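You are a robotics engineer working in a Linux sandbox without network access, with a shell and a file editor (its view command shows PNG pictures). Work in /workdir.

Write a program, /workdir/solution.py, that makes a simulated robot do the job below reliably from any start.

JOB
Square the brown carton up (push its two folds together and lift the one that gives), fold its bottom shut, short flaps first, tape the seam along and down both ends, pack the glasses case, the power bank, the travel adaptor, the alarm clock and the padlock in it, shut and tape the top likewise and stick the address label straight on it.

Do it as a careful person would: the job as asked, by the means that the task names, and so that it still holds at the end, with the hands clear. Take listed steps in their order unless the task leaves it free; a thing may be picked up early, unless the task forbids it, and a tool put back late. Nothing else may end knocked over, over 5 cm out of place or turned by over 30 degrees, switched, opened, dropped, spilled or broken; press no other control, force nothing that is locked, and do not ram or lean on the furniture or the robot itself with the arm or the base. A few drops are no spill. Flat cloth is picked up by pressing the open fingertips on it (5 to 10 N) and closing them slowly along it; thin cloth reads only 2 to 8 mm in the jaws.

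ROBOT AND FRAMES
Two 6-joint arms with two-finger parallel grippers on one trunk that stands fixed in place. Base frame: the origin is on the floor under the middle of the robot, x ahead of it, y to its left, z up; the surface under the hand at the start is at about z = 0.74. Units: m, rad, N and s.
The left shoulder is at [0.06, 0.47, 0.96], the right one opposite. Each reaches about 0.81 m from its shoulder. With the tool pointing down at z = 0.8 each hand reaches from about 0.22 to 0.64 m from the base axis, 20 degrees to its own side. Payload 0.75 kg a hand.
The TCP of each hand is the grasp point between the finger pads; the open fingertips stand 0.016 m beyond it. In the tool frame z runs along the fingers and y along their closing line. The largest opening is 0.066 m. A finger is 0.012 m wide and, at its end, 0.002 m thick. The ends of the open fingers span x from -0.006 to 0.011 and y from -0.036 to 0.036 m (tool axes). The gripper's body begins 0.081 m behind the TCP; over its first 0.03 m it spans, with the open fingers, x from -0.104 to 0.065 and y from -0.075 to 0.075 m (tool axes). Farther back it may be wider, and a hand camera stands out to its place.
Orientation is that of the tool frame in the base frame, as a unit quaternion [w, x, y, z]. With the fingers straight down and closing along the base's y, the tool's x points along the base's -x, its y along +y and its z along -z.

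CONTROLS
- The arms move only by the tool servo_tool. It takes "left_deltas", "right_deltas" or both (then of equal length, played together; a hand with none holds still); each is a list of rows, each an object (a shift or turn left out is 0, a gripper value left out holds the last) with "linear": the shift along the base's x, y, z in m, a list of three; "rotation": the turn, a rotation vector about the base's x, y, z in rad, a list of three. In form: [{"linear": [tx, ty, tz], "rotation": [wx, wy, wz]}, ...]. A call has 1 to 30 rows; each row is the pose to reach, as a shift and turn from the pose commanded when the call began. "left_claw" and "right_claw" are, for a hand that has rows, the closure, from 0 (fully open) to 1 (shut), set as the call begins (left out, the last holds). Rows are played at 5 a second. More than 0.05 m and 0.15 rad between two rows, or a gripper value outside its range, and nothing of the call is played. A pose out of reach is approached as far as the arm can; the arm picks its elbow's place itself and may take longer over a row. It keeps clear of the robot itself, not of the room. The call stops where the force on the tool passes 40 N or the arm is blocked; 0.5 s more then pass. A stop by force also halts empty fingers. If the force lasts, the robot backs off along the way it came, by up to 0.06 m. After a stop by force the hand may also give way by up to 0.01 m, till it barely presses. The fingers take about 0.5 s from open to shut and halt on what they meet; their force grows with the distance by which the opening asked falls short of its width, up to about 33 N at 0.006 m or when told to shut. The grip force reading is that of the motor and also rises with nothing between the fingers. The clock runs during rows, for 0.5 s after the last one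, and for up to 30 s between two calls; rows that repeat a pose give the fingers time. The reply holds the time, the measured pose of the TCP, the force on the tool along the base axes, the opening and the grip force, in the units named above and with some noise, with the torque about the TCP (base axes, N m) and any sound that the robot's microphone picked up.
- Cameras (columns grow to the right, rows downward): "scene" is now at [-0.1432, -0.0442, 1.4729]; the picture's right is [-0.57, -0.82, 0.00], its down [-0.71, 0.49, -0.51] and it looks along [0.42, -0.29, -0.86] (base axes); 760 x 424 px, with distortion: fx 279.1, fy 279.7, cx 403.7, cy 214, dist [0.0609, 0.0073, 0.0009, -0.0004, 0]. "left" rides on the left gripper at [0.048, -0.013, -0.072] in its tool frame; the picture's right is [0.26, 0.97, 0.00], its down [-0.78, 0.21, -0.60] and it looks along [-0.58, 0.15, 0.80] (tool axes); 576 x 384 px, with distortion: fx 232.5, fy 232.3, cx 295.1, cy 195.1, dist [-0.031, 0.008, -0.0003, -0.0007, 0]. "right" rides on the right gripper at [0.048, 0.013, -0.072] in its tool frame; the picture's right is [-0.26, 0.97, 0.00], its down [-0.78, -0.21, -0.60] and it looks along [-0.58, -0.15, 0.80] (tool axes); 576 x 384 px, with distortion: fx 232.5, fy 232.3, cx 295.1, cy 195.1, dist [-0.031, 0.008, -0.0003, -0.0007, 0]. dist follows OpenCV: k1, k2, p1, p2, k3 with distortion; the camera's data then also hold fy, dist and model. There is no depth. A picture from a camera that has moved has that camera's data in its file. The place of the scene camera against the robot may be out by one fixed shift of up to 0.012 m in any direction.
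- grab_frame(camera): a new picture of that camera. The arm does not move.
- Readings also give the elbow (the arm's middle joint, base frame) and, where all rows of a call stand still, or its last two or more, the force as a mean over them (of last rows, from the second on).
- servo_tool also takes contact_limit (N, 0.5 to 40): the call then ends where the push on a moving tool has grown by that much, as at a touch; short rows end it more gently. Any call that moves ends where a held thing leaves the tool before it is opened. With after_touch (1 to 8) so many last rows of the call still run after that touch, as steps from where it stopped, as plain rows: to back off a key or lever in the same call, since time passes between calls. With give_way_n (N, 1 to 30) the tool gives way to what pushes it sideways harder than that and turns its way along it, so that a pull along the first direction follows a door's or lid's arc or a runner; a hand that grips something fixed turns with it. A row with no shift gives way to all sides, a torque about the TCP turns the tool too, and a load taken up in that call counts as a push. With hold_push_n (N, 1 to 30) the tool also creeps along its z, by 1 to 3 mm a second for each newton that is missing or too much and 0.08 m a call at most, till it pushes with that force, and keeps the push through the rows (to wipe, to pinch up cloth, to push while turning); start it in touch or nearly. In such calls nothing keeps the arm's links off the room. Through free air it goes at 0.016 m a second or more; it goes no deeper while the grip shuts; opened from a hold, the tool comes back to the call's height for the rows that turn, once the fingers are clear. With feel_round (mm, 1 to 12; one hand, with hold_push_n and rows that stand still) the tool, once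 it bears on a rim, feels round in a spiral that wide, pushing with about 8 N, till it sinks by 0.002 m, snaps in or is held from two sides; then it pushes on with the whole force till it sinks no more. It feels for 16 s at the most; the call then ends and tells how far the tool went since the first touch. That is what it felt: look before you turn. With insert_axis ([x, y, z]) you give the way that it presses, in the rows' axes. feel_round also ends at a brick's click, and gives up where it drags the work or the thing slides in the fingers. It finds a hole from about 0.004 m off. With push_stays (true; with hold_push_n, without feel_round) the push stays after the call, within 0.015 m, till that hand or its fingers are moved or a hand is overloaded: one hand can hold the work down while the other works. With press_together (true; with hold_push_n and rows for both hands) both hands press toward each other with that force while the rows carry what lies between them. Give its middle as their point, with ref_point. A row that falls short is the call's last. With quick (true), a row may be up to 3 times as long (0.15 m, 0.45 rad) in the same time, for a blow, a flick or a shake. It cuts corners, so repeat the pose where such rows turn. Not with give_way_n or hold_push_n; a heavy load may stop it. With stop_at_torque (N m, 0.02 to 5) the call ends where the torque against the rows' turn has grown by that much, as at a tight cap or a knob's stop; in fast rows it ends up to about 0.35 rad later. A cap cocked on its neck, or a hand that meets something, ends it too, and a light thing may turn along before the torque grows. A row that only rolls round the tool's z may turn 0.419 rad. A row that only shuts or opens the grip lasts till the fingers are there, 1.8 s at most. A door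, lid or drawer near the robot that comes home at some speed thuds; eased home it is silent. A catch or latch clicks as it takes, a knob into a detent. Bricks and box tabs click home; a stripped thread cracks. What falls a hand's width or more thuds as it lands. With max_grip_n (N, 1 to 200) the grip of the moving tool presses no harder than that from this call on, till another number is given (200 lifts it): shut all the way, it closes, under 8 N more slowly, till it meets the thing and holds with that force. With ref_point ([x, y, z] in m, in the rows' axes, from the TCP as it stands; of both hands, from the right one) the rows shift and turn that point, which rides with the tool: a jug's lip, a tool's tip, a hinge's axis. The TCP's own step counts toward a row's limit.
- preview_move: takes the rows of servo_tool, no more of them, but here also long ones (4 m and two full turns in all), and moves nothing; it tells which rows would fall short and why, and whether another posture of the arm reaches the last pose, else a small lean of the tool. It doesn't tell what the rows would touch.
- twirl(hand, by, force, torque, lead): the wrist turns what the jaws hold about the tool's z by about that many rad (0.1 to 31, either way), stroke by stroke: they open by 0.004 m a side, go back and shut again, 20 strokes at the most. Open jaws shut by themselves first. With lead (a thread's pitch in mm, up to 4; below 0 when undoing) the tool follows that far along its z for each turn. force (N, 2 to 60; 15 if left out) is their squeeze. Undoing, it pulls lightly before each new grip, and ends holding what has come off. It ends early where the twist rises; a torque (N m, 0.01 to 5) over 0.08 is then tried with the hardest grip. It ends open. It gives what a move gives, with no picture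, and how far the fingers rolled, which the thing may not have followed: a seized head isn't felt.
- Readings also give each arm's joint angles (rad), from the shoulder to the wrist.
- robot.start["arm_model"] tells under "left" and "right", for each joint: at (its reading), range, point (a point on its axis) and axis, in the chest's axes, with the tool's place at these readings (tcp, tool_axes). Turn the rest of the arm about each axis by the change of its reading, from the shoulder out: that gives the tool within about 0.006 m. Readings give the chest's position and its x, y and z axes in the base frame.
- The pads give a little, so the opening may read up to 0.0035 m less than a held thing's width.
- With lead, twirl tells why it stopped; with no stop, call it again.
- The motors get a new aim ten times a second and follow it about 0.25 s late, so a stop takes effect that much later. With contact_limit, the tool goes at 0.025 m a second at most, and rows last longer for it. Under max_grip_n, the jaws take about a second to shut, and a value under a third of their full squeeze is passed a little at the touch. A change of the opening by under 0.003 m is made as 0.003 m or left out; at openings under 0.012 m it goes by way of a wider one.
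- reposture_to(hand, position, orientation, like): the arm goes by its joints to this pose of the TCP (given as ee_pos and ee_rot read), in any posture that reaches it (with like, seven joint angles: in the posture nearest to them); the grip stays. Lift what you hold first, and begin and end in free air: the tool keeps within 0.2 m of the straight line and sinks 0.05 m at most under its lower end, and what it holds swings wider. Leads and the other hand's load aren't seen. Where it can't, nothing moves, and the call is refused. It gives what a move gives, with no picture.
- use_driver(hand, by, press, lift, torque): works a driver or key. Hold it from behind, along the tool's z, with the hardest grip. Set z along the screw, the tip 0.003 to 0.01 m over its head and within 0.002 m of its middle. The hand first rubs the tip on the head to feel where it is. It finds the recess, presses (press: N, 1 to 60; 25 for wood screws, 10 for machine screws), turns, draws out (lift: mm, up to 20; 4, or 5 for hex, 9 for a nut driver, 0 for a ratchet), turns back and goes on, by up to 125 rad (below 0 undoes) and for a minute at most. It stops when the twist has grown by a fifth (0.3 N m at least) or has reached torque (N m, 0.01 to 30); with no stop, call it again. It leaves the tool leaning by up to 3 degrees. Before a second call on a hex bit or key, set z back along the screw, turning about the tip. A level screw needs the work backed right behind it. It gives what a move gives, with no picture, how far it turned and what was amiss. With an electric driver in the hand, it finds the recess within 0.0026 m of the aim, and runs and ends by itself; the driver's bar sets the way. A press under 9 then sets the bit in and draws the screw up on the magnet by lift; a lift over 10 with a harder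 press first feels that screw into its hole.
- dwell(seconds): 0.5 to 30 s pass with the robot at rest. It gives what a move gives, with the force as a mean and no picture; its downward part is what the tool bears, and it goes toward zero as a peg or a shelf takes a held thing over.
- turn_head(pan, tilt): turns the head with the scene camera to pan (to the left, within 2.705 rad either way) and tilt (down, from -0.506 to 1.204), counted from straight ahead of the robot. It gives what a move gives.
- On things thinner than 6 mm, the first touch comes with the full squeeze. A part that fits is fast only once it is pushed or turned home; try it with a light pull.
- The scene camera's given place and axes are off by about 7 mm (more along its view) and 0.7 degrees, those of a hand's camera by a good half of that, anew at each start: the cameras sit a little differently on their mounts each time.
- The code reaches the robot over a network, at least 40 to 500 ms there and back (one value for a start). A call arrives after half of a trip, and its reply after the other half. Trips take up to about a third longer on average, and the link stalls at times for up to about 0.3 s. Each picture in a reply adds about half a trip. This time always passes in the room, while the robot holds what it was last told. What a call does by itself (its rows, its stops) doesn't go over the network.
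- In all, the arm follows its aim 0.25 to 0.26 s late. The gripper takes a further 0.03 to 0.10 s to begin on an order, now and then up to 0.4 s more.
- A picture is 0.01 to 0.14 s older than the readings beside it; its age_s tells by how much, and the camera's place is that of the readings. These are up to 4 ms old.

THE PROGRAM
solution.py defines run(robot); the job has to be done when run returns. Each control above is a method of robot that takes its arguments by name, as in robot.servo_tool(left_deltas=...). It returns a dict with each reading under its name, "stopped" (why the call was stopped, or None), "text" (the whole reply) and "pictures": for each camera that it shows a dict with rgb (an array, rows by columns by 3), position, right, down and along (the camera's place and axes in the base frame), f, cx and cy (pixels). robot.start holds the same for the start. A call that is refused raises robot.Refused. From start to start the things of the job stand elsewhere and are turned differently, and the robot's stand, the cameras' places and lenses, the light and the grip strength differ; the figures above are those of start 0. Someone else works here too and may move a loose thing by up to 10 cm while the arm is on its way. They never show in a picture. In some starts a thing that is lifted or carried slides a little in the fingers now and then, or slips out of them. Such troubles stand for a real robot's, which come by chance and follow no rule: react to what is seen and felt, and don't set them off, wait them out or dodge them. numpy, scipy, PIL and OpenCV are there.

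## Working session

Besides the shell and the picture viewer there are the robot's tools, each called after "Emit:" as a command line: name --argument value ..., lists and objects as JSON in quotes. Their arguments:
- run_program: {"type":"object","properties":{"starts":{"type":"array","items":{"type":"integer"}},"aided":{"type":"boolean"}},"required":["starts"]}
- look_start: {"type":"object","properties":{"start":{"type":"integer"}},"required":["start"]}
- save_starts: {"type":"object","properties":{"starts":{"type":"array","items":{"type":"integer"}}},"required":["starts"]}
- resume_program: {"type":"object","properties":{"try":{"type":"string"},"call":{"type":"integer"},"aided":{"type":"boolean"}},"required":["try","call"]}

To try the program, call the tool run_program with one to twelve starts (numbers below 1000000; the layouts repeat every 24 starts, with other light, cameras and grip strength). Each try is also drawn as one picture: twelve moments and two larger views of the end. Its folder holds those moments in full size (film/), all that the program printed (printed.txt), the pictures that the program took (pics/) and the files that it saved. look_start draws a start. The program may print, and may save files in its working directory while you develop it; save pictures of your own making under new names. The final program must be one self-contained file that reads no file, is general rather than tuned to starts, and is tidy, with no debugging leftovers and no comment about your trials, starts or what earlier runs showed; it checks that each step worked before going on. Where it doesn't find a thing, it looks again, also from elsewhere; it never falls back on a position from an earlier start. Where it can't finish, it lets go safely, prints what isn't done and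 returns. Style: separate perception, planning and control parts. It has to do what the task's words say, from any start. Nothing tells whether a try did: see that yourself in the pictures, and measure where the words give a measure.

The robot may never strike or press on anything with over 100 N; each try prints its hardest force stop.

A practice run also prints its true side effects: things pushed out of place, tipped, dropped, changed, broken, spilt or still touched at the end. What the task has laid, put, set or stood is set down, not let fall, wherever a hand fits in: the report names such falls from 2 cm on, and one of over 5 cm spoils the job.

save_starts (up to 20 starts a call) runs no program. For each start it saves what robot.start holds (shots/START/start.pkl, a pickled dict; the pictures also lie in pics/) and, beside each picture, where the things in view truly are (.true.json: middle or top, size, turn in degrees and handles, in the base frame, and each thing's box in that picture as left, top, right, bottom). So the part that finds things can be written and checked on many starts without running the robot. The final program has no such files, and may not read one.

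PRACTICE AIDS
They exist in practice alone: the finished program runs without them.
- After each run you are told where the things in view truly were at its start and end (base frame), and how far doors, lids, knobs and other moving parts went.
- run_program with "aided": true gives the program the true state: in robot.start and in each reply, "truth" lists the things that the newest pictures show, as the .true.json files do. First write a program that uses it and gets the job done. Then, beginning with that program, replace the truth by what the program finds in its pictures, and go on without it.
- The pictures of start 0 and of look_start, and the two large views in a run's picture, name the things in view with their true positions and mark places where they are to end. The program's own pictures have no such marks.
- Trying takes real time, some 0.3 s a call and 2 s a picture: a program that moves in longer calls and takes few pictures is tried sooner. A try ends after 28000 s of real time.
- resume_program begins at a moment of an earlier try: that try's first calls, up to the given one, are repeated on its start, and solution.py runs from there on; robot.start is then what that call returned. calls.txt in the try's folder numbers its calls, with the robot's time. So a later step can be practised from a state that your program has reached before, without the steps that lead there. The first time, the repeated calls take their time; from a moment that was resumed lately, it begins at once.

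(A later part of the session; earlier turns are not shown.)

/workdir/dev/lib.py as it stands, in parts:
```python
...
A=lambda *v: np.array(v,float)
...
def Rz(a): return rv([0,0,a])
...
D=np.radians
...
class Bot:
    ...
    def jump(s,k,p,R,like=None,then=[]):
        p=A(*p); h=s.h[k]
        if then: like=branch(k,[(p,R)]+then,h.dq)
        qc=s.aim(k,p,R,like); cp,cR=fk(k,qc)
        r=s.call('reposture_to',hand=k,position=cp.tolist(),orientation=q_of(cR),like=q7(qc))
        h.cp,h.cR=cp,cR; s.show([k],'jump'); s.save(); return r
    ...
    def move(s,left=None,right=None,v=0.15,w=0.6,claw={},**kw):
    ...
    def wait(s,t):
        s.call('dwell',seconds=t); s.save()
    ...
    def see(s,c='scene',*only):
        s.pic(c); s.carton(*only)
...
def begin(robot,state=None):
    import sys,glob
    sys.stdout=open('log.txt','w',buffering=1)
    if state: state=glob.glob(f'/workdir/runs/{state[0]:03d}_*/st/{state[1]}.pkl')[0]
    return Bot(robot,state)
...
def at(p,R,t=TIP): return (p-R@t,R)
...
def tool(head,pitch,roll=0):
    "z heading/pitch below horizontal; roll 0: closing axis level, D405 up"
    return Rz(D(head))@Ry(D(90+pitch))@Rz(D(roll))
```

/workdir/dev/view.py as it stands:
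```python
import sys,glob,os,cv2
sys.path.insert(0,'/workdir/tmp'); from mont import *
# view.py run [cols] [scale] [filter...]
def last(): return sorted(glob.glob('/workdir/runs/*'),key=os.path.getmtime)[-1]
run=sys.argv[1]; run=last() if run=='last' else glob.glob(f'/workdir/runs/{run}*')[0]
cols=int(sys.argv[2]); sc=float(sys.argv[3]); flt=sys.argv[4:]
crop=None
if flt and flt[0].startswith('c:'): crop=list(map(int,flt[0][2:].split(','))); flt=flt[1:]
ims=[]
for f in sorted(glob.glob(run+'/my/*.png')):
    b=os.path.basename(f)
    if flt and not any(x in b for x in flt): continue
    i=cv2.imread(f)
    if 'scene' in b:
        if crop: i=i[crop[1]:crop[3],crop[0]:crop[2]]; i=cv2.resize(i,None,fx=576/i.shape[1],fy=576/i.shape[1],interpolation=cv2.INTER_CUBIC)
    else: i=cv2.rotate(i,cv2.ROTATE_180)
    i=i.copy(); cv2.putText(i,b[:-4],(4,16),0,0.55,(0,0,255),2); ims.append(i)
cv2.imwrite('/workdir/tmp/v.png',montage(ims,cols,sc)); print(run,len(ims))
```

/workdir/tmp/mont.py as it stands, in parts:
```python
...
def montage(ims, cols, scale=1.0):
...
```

Emit:
resume_program --try "031_start14" --call 89 --aided true

```text
start 14: the program ran to its end; ended at 160 s after 23 calls; force stops 0; side effects: none; picture: runs/034_start14/film.png
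truly, at the start (base frame, m): brown carton middle [0.497, -0.145, 0.742], turned -90.0 degrees; glasses case middle [0.437, 0.213, 0.757], turned -2.0 degrees; brown carton inside top [0.455, -0.145, 0.841], turned -90.0 degrees; power bank middle [0.427, 0.128, 0.751], turned 3.0 degrees; travel adaptor middle [0.559, 0.03, 0.759], turned -88.0 degrees; alarm clock middle [0.487, 0.043, 0.752], turned -95.0 degrees; padlock middle [0.41, 0.307, 0.749], turned -45.0 degrees; address label middle [0.63, 0.168, 0.815], turned -90.0 degrees; brown carton left bottom flap middle [0.403, -0.117, 0.749], turned to 0.0 degrees (shut 90.0, open 0.0); brown carton front bottom flap middle [0.399, -0.145, 0.742], turned to 0.0 degrees (shut 90.0, open 0.0); label feeder middle [0.648, 0.168, 0.777], turned -90.0 degrees; brown carton left wall middle [0.497, -0.117, 0.749], turned to 2.0 degrees (shut 90.0, open 0.0); brown carton back bottom flap middle [0.399, -0.34, 0.752], turned to 0.0 degrees (shut 90.0, open 0.0); brown carton right bottom flap middle [0.403, -0.368, 0.745], turned to -0.0 degrees (shut 90.0, open 0.0)
truly, at the end (base frame, m): brown carton middle [0.361, -0.2, 0.886], turned -70.0 degrees; glasses case middle [0.437, 0.213, 0.757], turned -2.0 degrees; brown carton inside top [0.455, -0.166, 0.929], turned -70.0 degrees; power bank middle [0.427, 0.129, 0.751], turned 3.0 degrees; travel adaptor middle [0.592, 0.328, 0.759], turned -90.0 degrees; padlock middle [0.41, 0.307, 0.749], turned -45.0 degrees; address label middle [0.63, 0.168, 0.815], turned -90.0 degrees; brown carton left wall middle [0.411, -0.047, 0.886], turned to 89.7 degrees (shut 90.0, open 0.0); brown carton right wall middle [0.498, -0.285, 0.886], turned to 89.7 degrees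 (shut 90.0, open 0.0); brown carton left bottom flap middle [0.411, -0.047, 0.98], turned to -0.0 degrees (shut 90.0, open 0.0); brown carton left top flap middle [0.411, -0.047, 0.793], turned to -0.0 degrees (shut 90.0, open 0.0); brown carton right top flap middle [0.498, -0.285, 0.793], turned to 0.2 degrees (shut 90.0, open 0.0); brown carton right bottom flap middle [0.498, -0.285, 0.98], turned to 0.0 degrees (shut 90.0, open 0.0); brown carton back wall middle [0.548, -0.132, 0.886], turned to 90.3 degrees (shut 90.0, open 0.0); brown carton back bottom flap middle [0.548, -0.132, 0.984], turned to 0.0 degrees (shut 90.0, open 0.0); brown carton back top flap middle [0.548, -0.132, 0.789], turned to 0.2 degrees (shut 90.0, open 0.0)
truly, parts that move: brown carton left bottom flap turns from 90 (shut) to 0 (open) degrees: 0 at the start, 0 to 0 on the way, -0 at the end; brown carton front bottom flap turns from 90 (shut) to 0 (open) degrees: 0 at the start, 0 to 0 on the way, 0 at the end; brown carton left wall turns from 90 (shut) to 0 (open) degrees: 2 at the start, 2 to 95.7 on the way, 89.7 at the end; brown carton back bottom flap turns from 90 (shut) to 0 (open) degrees: 0 at the start, 0 to 0 on the way, 0 at the end; brown carton right bottom flap turns from 90 (shut) to 0 (open) degrees: -0 at the start, -0 to -0 on the way, 0 at the end; brown carton right wall turns from 90 (shut) to 0 (open) degrees: 95.7 at the start, 89.5 to 95.7 on the way, 89.7 at the end; brown carton right top flap turns from 90 (shut) to 0 (open) degrees: 0.2 at the start, 0.2 to 0.2 on the way, 0.2 at the end; brown carton left top flap turns from 90 (shut) to 0 (open) degrees: -0 at the start, -0 to -0 on the way, -0 at the end
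```

```bash
cd /workdir; dev/log 60 ' T |STOP'; dev/log 3; python3 dev/view.py last 5 0.5 c:250,80,650,380
```

```text
/workdir/runs/034_start14/
 T back=85.7 left=94.3 right=94.3 | carton [0.498, -0.117, 0.742] yaw -88.0 tilt 0
 T back=89.5 left=90.5 right=90.5 | carton [0.5, -0.12, 0.742] yaw -88.0 tilt 0
 T back=90.5 left=89.5 right=89.5 | carton [0.499, -0.121, 0.762] yaw -88.0 tilt 1
 T back=89.5 left=90.5 right=90.5 | carton [0.447, -0.139, 0.816] yaw -83.0 tilt 25
 T back=89.5 left=90.5 right=90.5 | carton [0.403, -0.164, 0.862] yaw -78.0 tilt 50
 T back=87.4 left=92.6 right=92.6 | carton [0.376, -0.189, 0.889] yaw -75.0 tilt 75
 T back=88.9 left=91.1 right=91.1 | carton [0.367, -0.203, 0.897] yaw -71.0 tilt 90
 T back=89 left=91 right=91 | carton [0.365, -0.203, 0.887] yaw -71.0 tilt 90
 T back=90.3 left=89.7 right=89.7 | carton [0.361, -0.2, 0.886] yaw -70.0 tilt 90
 T back=90.3 left=89.7 right=89.7 | carton [0.361, -0.2, 0.886] yaw -70.0 tilt 90
/workdir/runs/034_start14/
[111 t=159.2] l p=[0.419 0.011 0.886] err=[-0.7 -1.1 -0.3] rerr=[-0.2 -0.1 -0.1] f=[7.4 -7.5 -9.6] op=0.066 g=0.0
[111 t=159.2] r p=[0.547 -0.327 0.885] err=[0.2 0.7 2.5] rerr=[0.3 -0.4 0.1] f=[-14.6 1.4 4.9] op=0.066 g=0.1
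 T back=90.3 left=89.7 right=89.7 | carton [0.361, -0.2, 0.886] yaw -70.0 tilt 90
/workdir/runs/034_start14 10
```

View /workdir/tmp/v.png

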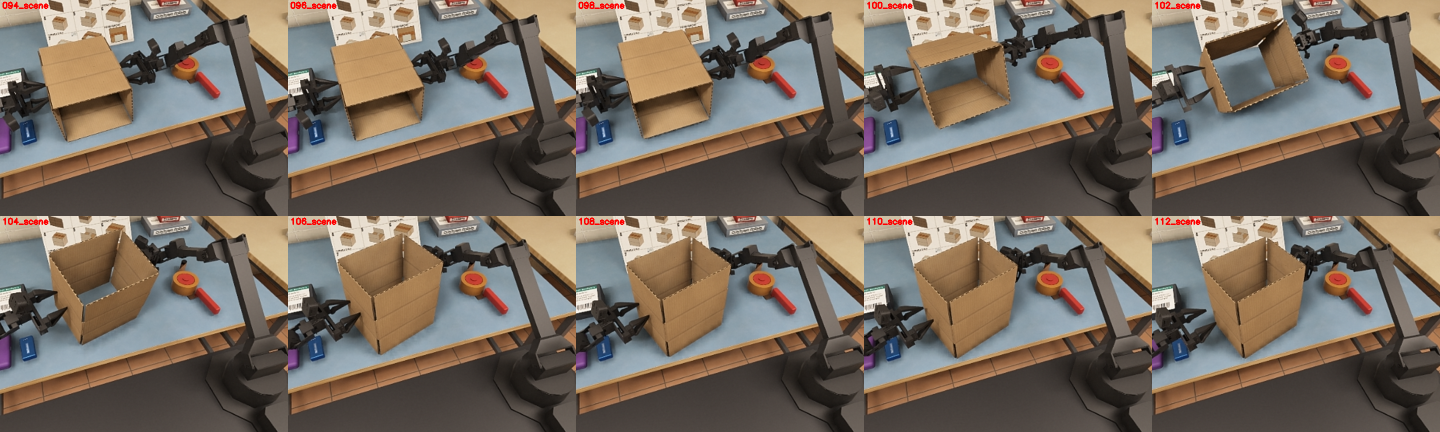

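```bash
cd /workdir; cp solution.py dev/exp_stand4.py
cat > solution.py <<'E'
import sys; sys.path.insert(0,'/workdir/dev')
from lib import *
def run(robot):
    b=begin(robot,(34,112)); HL,HR=b.h['left'],b.h['right']
    c=A(0.4545,-0.166,0.74); Y=Rz(D(20)); U=Y[:,1]; W=Y[:,0]
    def flap(sg,a,r=0.065,out=0):
        a=D(a); return c+U*sg*0.1215+Z*0.19+r*(-sg*np.sin(a)*U+np.cos(a)*Z)+(0.0035+out)*(sg*np.cos(a)*U+np.sin(a)*Z)
    def P(sg,a,out=0): return at(flap(sg,a,0.065,out+0.003),Y@tool(-90*sg,np.interp(a,(0,90,125),(40,52,66)),0))
    b.jump('left',*P(1,0,0.03),then=[P(1,92)]); b.jump('right',*P(-1,0,0.03),then=[P(-1,125)])
    b.move(left=P(1,0),right=P(-1,0),v=0.05); b.see()
    def go(a0,a1):
        aa=np.linspace(a0,a1,max(2,int(abs(a1-a0)/10)+1))[1:]
        b.move(left=[P(1,min(a,92)) for a in aa],right=[P(-1,a) for a in aa],v=0.06)
    go(0,30); b.see(); go(30,60); b.see(); go(60,122); b.see()
    for t in (0,10,30,60):
        while t>0: b.wait(min(t,30)); t-=30
        go(122,10); b.see(); b.wait(5); b.see(); go(10,122)
    go(122,10)
E
dev/dry
```

```text
dry ok
```

Emit:
resume_program --try "034_start14" --call 112 --aided true

```text
start 14: the program ran to its end; ended at 331 s after 35 calls; force stops 0; side effects: none; picture: runs/035_start14/film.png
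truly, at the start (base frame, m): brown carton middle [0.497, -0.145, 0.742], turned -90.0 degrees; glasses case middle [0.437, 0.213, 0.757], turned -2.0 degrees; brown carton inside top [0.455, -0.145, 0.841], turned -90.0 degrees; power bank middle [0.427, 0.128, 0.751], turned 3.0 degrees; travel adaptor middle [0.559, 0.03, 0.759], turned -88.0 degrees; alarm clock middle [0.487, 0.043, 0.752], turned -95.0 degrees; padlock middle [0.41, 0.307, 0.749], turned -45.0 degrees; address label middle [0.63, 0.168, 0.815], turned -90.0 degrees; brown carton left bottom flap middle [0.403, -0.117, 0.749], turned to 0.0 degrees (shut 90.0, open 0.0); brown carton front bottom flap middle [0.399, -0.145, 0.742], turned to 0.0 degrees (shut 90.0, open 0.0); label feeder middle [0.648, 0.168, 0.777], turned -90.0 degrees; brown carton left wall middle [0.497, -0.117, 0.749], turned to 2.0 degrees (shut 90.0, open 0.0); brown carton back bottom flap middle [0.399, -0.34, 0.752], turned to 0.0 degrees (shut 90.0, open 0.0); brown carton right bottom flap middle [0.403, -0.368, 0.745], turned to -0.0 degrees (shut 90.0, open 0.0)
truly, at the end (base frame, m): brown carton middle [0.364, -0.209, 0.886], turned -69.0 degrees; glasses case middle [0.437, 0.213, 0.757], turned -2.0 degrees; brown carton inside top [0.457, -0.173, 0.929], turned -69.0 degrees; power bank middle [0.427, 0.129, 0.751], turned 3.0 degrees; travel adaptor middle [0.592, 0.328, 0.759], turned -90.0 degrees; alarm clock middle [0.5, 0.343, 0.752], turned -95.0 degrees; padlock middle [0.41, 0.307, 0.749], turned -45.0 degrees; address label middle [0.63, 0.168, 0.815], turned -90.0 degrees; brown carton left bottom flap middle [0.424, -0.093, 0.963], turned to 48.8 degrees (shut 90.0, open 0.0); brown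 carton right bottom flap middle [0.488, -0.25, 0.947], turned to 70.6 degrees (shut 90.0, open 0.0); brown carton left wall middle [0.412, -0.057, 0.886], turned to 88.1 degrees (shut 90.0, open 0.0); brown carton right wall middle [0.504, -0.294, 0.886], turned to 88.1 degrees (shut 90.0, open 0.0); brown carton front bottom flap middle [0.364, -0.209, 0.984], turned to 0.2 degrees (shut 90.0, open 0.0); brown carton back bottom flap middle [0.552, -0.143, 0.984], turned to 0.0 degrees (shut 90.0, open 0.0); brown carton back wall middle [0.552, -0.143, 0.886], turned to 91.9 degrees (shut 90.0, open 0.0); brown carton left top flap middle [0.412, -0.057, 0.793], turned to -0.0 degrees (shut 90.0, open 0.0)
truly, parts that move: brown carton left bottom flap turns from 90 (shut) to 0 (open) degrees: 0 at the start, 0 to 82.6 on the way, 48.8 at the end; brown carton front bottom flap turns from 90 (shut) to 0 (open) degrees: 0 at the start, 0 to 0.3 on the way, 0.2 at the end; brown carton left wall turns from 90 (shut) to 0 (open) degrees: 2 at the start, 2 to 95.7 on the way, 88.1 at the end; brown carton back bottom flap turns from 90 (shut) to 0 (open) degrees: 0 at the start, 0 to 0 on the way, 0 at the end; brown carton right bottom flap turns from 90 (shut) to 0 (open) degrees: -0 at the start, -0 to 116.6 on the way, 70.6 at the end; brown carton right wall turns from 90 (shut) to 0 (open) degrees: 95.7 at the start, 87.9 to 95.7 on the way, 88.1 at the end; brown carton right top flap turns from 90 (shut) to 0 (open) degrees: 0.2 at the start, 0.2 to 0.2 on the way, 0.2 at the end; brown carton left top flap turns from 90 (shut) to 0 (open) degrees: -0 at the start, -0 to -0 on the way, -0 at the end
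```

```bash
cd /workdir; dev/log 60 ' T |STOP| r p'; python3 dev/view.py last 6 0.45 c:250,80,650,380
```

```text
/workdir/runs/035_start14/
[114 t=164.5] jump r p=[0.512 -0.324 1.008] err=[-0.1 -0.3 0.2] rerr=[-0.1 0.3 0.1] f=[14.6 -0.1 0.4] op=0.066 g=0.1
[115 t=165.9] r p=[0.503 -0.298 1.008] err=[1.2 -2.6 -0.] rerr=[-0. 0.3 -0.4] f=[16.6 -0.2 0.2] op=0.066 g=0.1
 T back=91.4 left=88.6 leftB=2.6 right=88.6 rightB=1.6 | carton [0.362, -0.201, 0.886] yaw -70.0 tilt 90
[117 t=167.8] r p=[0.495 -0.278 1.004] err=[4.8 -15.1 1.2] rerr=[-0.1 -0.6 -1.2] f=[11.5 -3.9 0.6] op=0.066 g=0.0
 T back=91.3 left=88.7 leftB=25.9 right=88.7 rightB=20.1 | carton [0.362, -0.203, 0.886] yaw -69.0 tilt 90
[119 t=169.7] r p=[0.487 -0.252 0.986] err=[6.3 -13.9 3.6] rerr=[-0.1 -0.5 -1.1] f=[14.5 -1.9 2.] op=0.066 g=0.0
 T back=91.3 left=88.7 leftB=51.8 right=88.7 rightB=48.7 | carton [0.363, -0.203, 0.886] yaw -69.0 tilt 90
[121 t=172.2] r p=[0.475 -0.223 0.922] err=[-2.1 5.9 4.7] rerr=[0.5 -0.1 0.1] f=[0.4 1.5 6.3] op=0.066 g=0.2
 T back=91.4 left=88.6 leftB=79.1 right=88.6 rightB=114.3 | carton [0.363, -0.203, 0.886] yaw -69.0 tilt 90
[123 t=175.8] r p=[0.498 -0.284 1.01] err=[-0. 0.8 1.6] rerr=[0.1 -0.3 0.1] f=[-12.7 -0.4 -2.1] op=0.066 g=0.0
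 T back=92.1 left=87.9 leftB=42.2 right=87.9 rightB=60.1 | carton [0.36, -0.204, 0.886] yaw -69.0 tilt 90
 T back=92.1 left=87.9 leftB=42.2 right=87.9 rightB=60.1 | carton [0.36, -0.204, 0.886] yaw -69.0 tilt 90
[127 t=185.6] r p=[0.475 -0.224 0.921] err=[-1.9 4.4 3.8] rerr=[0.5 0.1 0.1] f=[0.7 1.4 6.3] op=0.066 g=0.1
[129 t=199.7] r p=[0.498 -0.285 1.01] err=[0.2 -0.3 1.9] rerr=[-0.3 -0.4 0.] f=[-12.3 -1.2 -1.9] op=0.066 g=0.1
 T back=91.9 left=88.1 leftB=48.5 right=88.1 rightB=69.6 | carton [0.362, -0.206, 0.886] yaw -69.0 tilt 90
 T back=91.9 left=88.1 leftB=48.5 right=88.1 rightB=69.6 | carton [0.362, -0.206, 0.886] yaw -69.0 tilt 90
[133 t=209.5] r p=[0.476 -0.224 0.921] err=[-1.3 4.4 3.4] rerr=[0.7 -0.1 -0.] f=[1.4 1.8 6.1] op=0.066 g=0.1
[135 t=243.3] r p=[0.498 -0.285 1.011] err=[0.1 -0.1 2.3] rerr=[0. -0.3 -0.3] f=[-13. -1.4 -3.3] op=0.066 g=0.0
 T back=92 left=88 leftB=48.8 right=88 rightB=70.5 | carton [0.362, -0.207, 0.886] yaw -69.0 tilt 90
 T back=92 left=88 leftB=48.8 right=88 rightB=70.5 | carton [0.362, -0.207, 0.886] yaw -69.0 tilt 90
[139 t=253.1] r p=[0.476 -0.224 0.92] err=[-1.3 4.1 3.3] rerr=[0.5 0. -0.1] f=[1.9 -0.2 5.1] op=0.066 g=0.0
[142 t=317.8] r p=[0.497 -0.285 1.01] err=[-1.1 -0.5 1.4] rerr=[-0.3 -0.5 0.] f=[-12.4 -1.5 -1.7] op=0.066 g=0.1
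 T back=92 left=88 leftB=48.8 right=88 rightB=70.6 | carton [0.363, -0.208, 0.886] yaw -69.0 tilt 90
 T back=92 left=88 leftB=48.8 right=88 rightB=70.6 | carton [0.363, -0.208, 0.886] yaw -69.0 tilt 90
[146 t=327.6] r p=[0.475 -0.224 0.921] err=[-1.9 4.3 3.8] rerr=[0.7 -0.1 0.1] f=[1.3 0.9 5.9] op=0.066 g=0.0
[147 t=330.6] r p=[0.497 -0.285 1.01] err=[-0.2 -0.5 1.9] rerr=[-0. -0.3 0.1] f=[-12.1 -1.5 -1.1] op=0.066 g=0.1
/workdir/runs/035_start14 12
```

```bash
cd /workdir
ls runs/013_start14/my runs/012_start14/my | grep png | tr '\n' ' '; cat runs/013_start14/solution.py; sed 's/  */ /g' runs/013_start14/log.txt | cut -c1-220 | sed -E 's/ (back|front|left|right)[BT]?=[-0-9.]+//g'
```

```text
003_right.png 005_right.png 007_right.png 010_right.png 014_right.png 016_right.png 018_right.png 019_scene.png 021_scene.png 023_scene.png 025_scene.png import sys; sys.path.insert(0,'/workdir/dev')
from lib import *
def run(robot):
    b=begin(robot,(12,11)); H=b.h['right']
    G=Rz(D(5)); g=A(0.511,-0.57,0.769); R=G@DOWN; p=g+G@A(-0.05,-0.017,-0.007)
    b.jump('right',p+A(0,0,0.08),R); b.move(right=(p,R),v=0.06); b.see('right','gun')
    b.grip('right',1,5); b.see('right','gun')
    H.load=(0.35,A(-0.08,0,0))
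    b.move(right=(p+A(0,0,0.08),R),v=0.05); b.see('right','gun'); b.see('scene','gun')
    b.wait(5); b.show(['right']); b.see('scene','gun')
    b.move(right=(A(0.47,-0.45,1.0),R),v=0.1); b.see('scene','gun')
    b.move(right=(A(0.50,-0.25,1.03),Ry(D(-45))@DOWN),v=0.1); b.see('scene','gun')
[12 t=18.7] jump r p=[ 0.462 -0.592 0.843] err=[-0.2 -0.9 0.9] rerr=[-0.2 -0. -0.2] f=[-7.2 2.3 2.3] op=0.066 g=0.1
[13 t=20.9] rows r p=[ 0.463 -0.592 0.764] err=[ 0.2 -1. 2.1] rerr=[-0.2 -0.3 0.5] f=[ 1.2 -0.4 3.3] op=0.066 g=0.1
 T | carton [0.497, -0.145, 0.742] yaw -90.0 tilt 0; gun [0.511, -0.57, 0.769] yaw 5.0 tilt 0
[15 t=23.6] rows r p=[ 0.463 -0.592 0.764] err=[ 0.2 -0.8 1.6] rerr=[-0.2 -0.1 0.5] f=[-3.6 1.4 6. ] op=0.0217 g=21.3
 T | carton [0.497, -0.145, 0.742] yaw -90.0 tilt 0; gun [0.511, -0.573, 0.769] yaw 6.0 tilt 0
[17 t=26.5] rows r p=[ 0.464 -0.592 0.842] err=[ 1.4 -1. 0.2] rerr=[-0.1 -0.2 0.6] f=[ 2.6 0.7 -9.9] op=0.022 g=20.8
 T | carton [0.497, -0.145, 0.742] yaw -90.0 tilt 0; gun [0.514, -0.574, 0.825] yaw 6.0 tilt 24
 T | carton [0.497, -0.145, 0.742] yaw -90.0 tilt 0; gun [0.514, -0.574, 0.825] yaw 6.0 tilt 24
[20 t=33.3] r p=[ 0.465 -0.593 0.845] err=[ 2.5 -1.7 2.7] rerr=[-0.1 -0.5 0.7] f=[ 3.6 -0.3 -10.3] op=0.0217 g=21.1
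 T | carton [0.497, -0.145, 0.742] yaw -90.0 tilt 0; gun [0.515, -0.574, 0.826] yaw 6.0 tilt 24
[22 t=36.8] rows r p=[ 0.47 -0.45 0.998] err=[-0.2 0.4 -1.9] rerr=[-0.3 0.4 0.5] f=[ 3.9 0.3 -9.6] op=0.0217 g=20.6
 T | carton [0.497, -0.145, 0.742] yaw -90.0 tilt 0; gun [0.516, -0.432, 0.969] yaw 5.0 tilt 37
[24 t=40.3] rows r p=[ 0.499 -0.25 1.028] err=[-1. 0.4 -2. ] rerr=[-0.4 0.6 0.4] f=[-3.8 -2.8 -1.7] op=0.0217 g=21.1
 T | carton [0.497, -0.145, 0.742] yaw -90.0 tilt 0; gun [0.555, -0.236, 1.043] yaw 1.0 tilt 8
```

```bash
cd /workdir; python3 - <<'E'
import cv2,sys
sys.path.insert(0,'tmp'); from mont import montage
ims=[cv2.rotate(cv2.imread(f),cv2.ROTATE_180) for f in ('runs/012_start14/my/003_right.png','runs/012_start14/my/005_right.png','runs/012_start14/my/007_right.png','runs/012_start14/my/010_right.png','runs/013_start14/my/016_right.png','runs/013_start14/my/018_right.png')]
cv2.imwrite('tmp/v.png',montage(ims,3,0.9))
E
```

```text
(no output)
```

View /workdir/tmp/v.png

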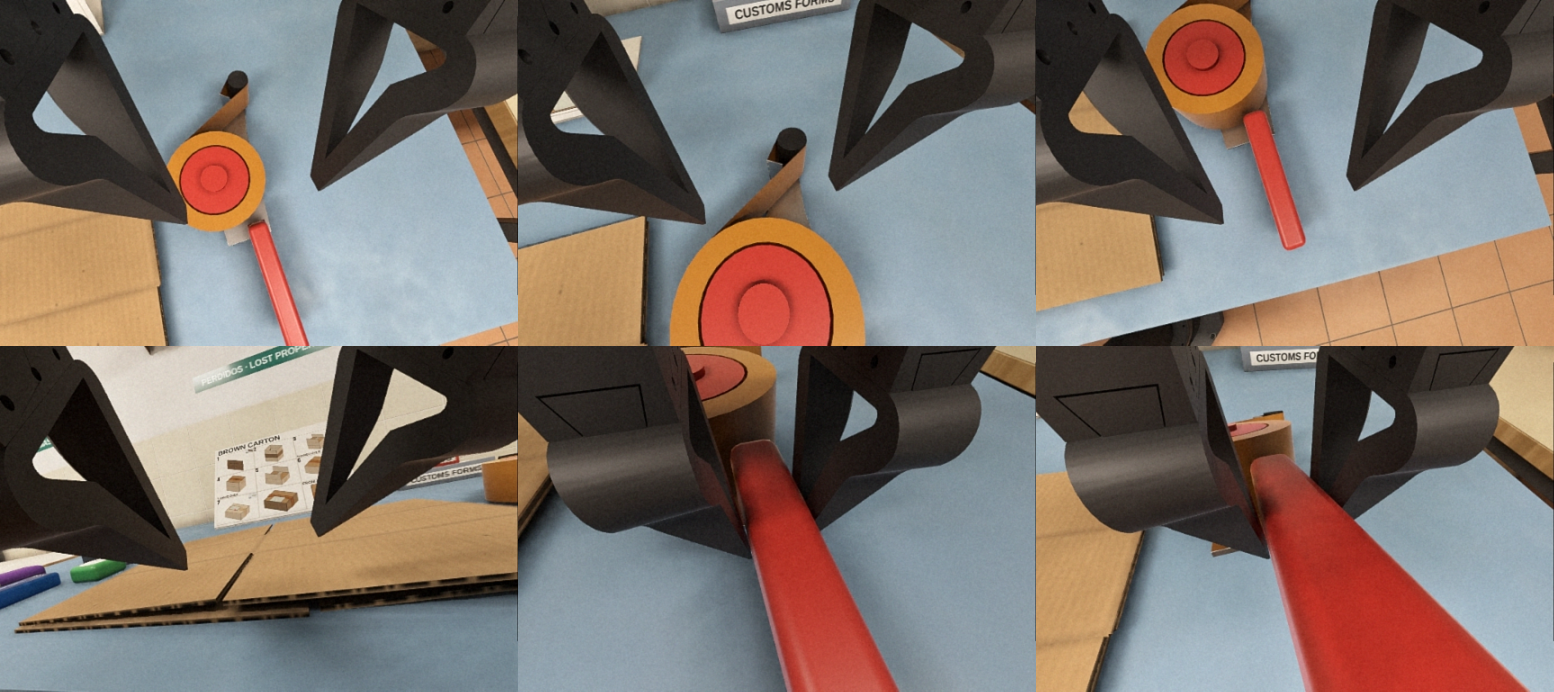

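```bash
cd /workdir; ls; wc -l dev/*.py
```

```text
dev
pics
runs
shots
solution.py
start0
tmp
   58 dev/calib0.py
   34 dev/calib1.py
   12 dev/calib2.py
   25 dev/calib3.py
   34 dev/exp_sq.py
   40 dev/exp_stand.py
   30 dev/exp_stand2.py
   20 dev/exp_stand3.py
   20 dev/exp_stand4.py
   39 dev/fing.py
   19 dev/layouts.py
  227 dev/lib.py
   17 dev/ov.py
   18 dev/view.py
  593 total
```

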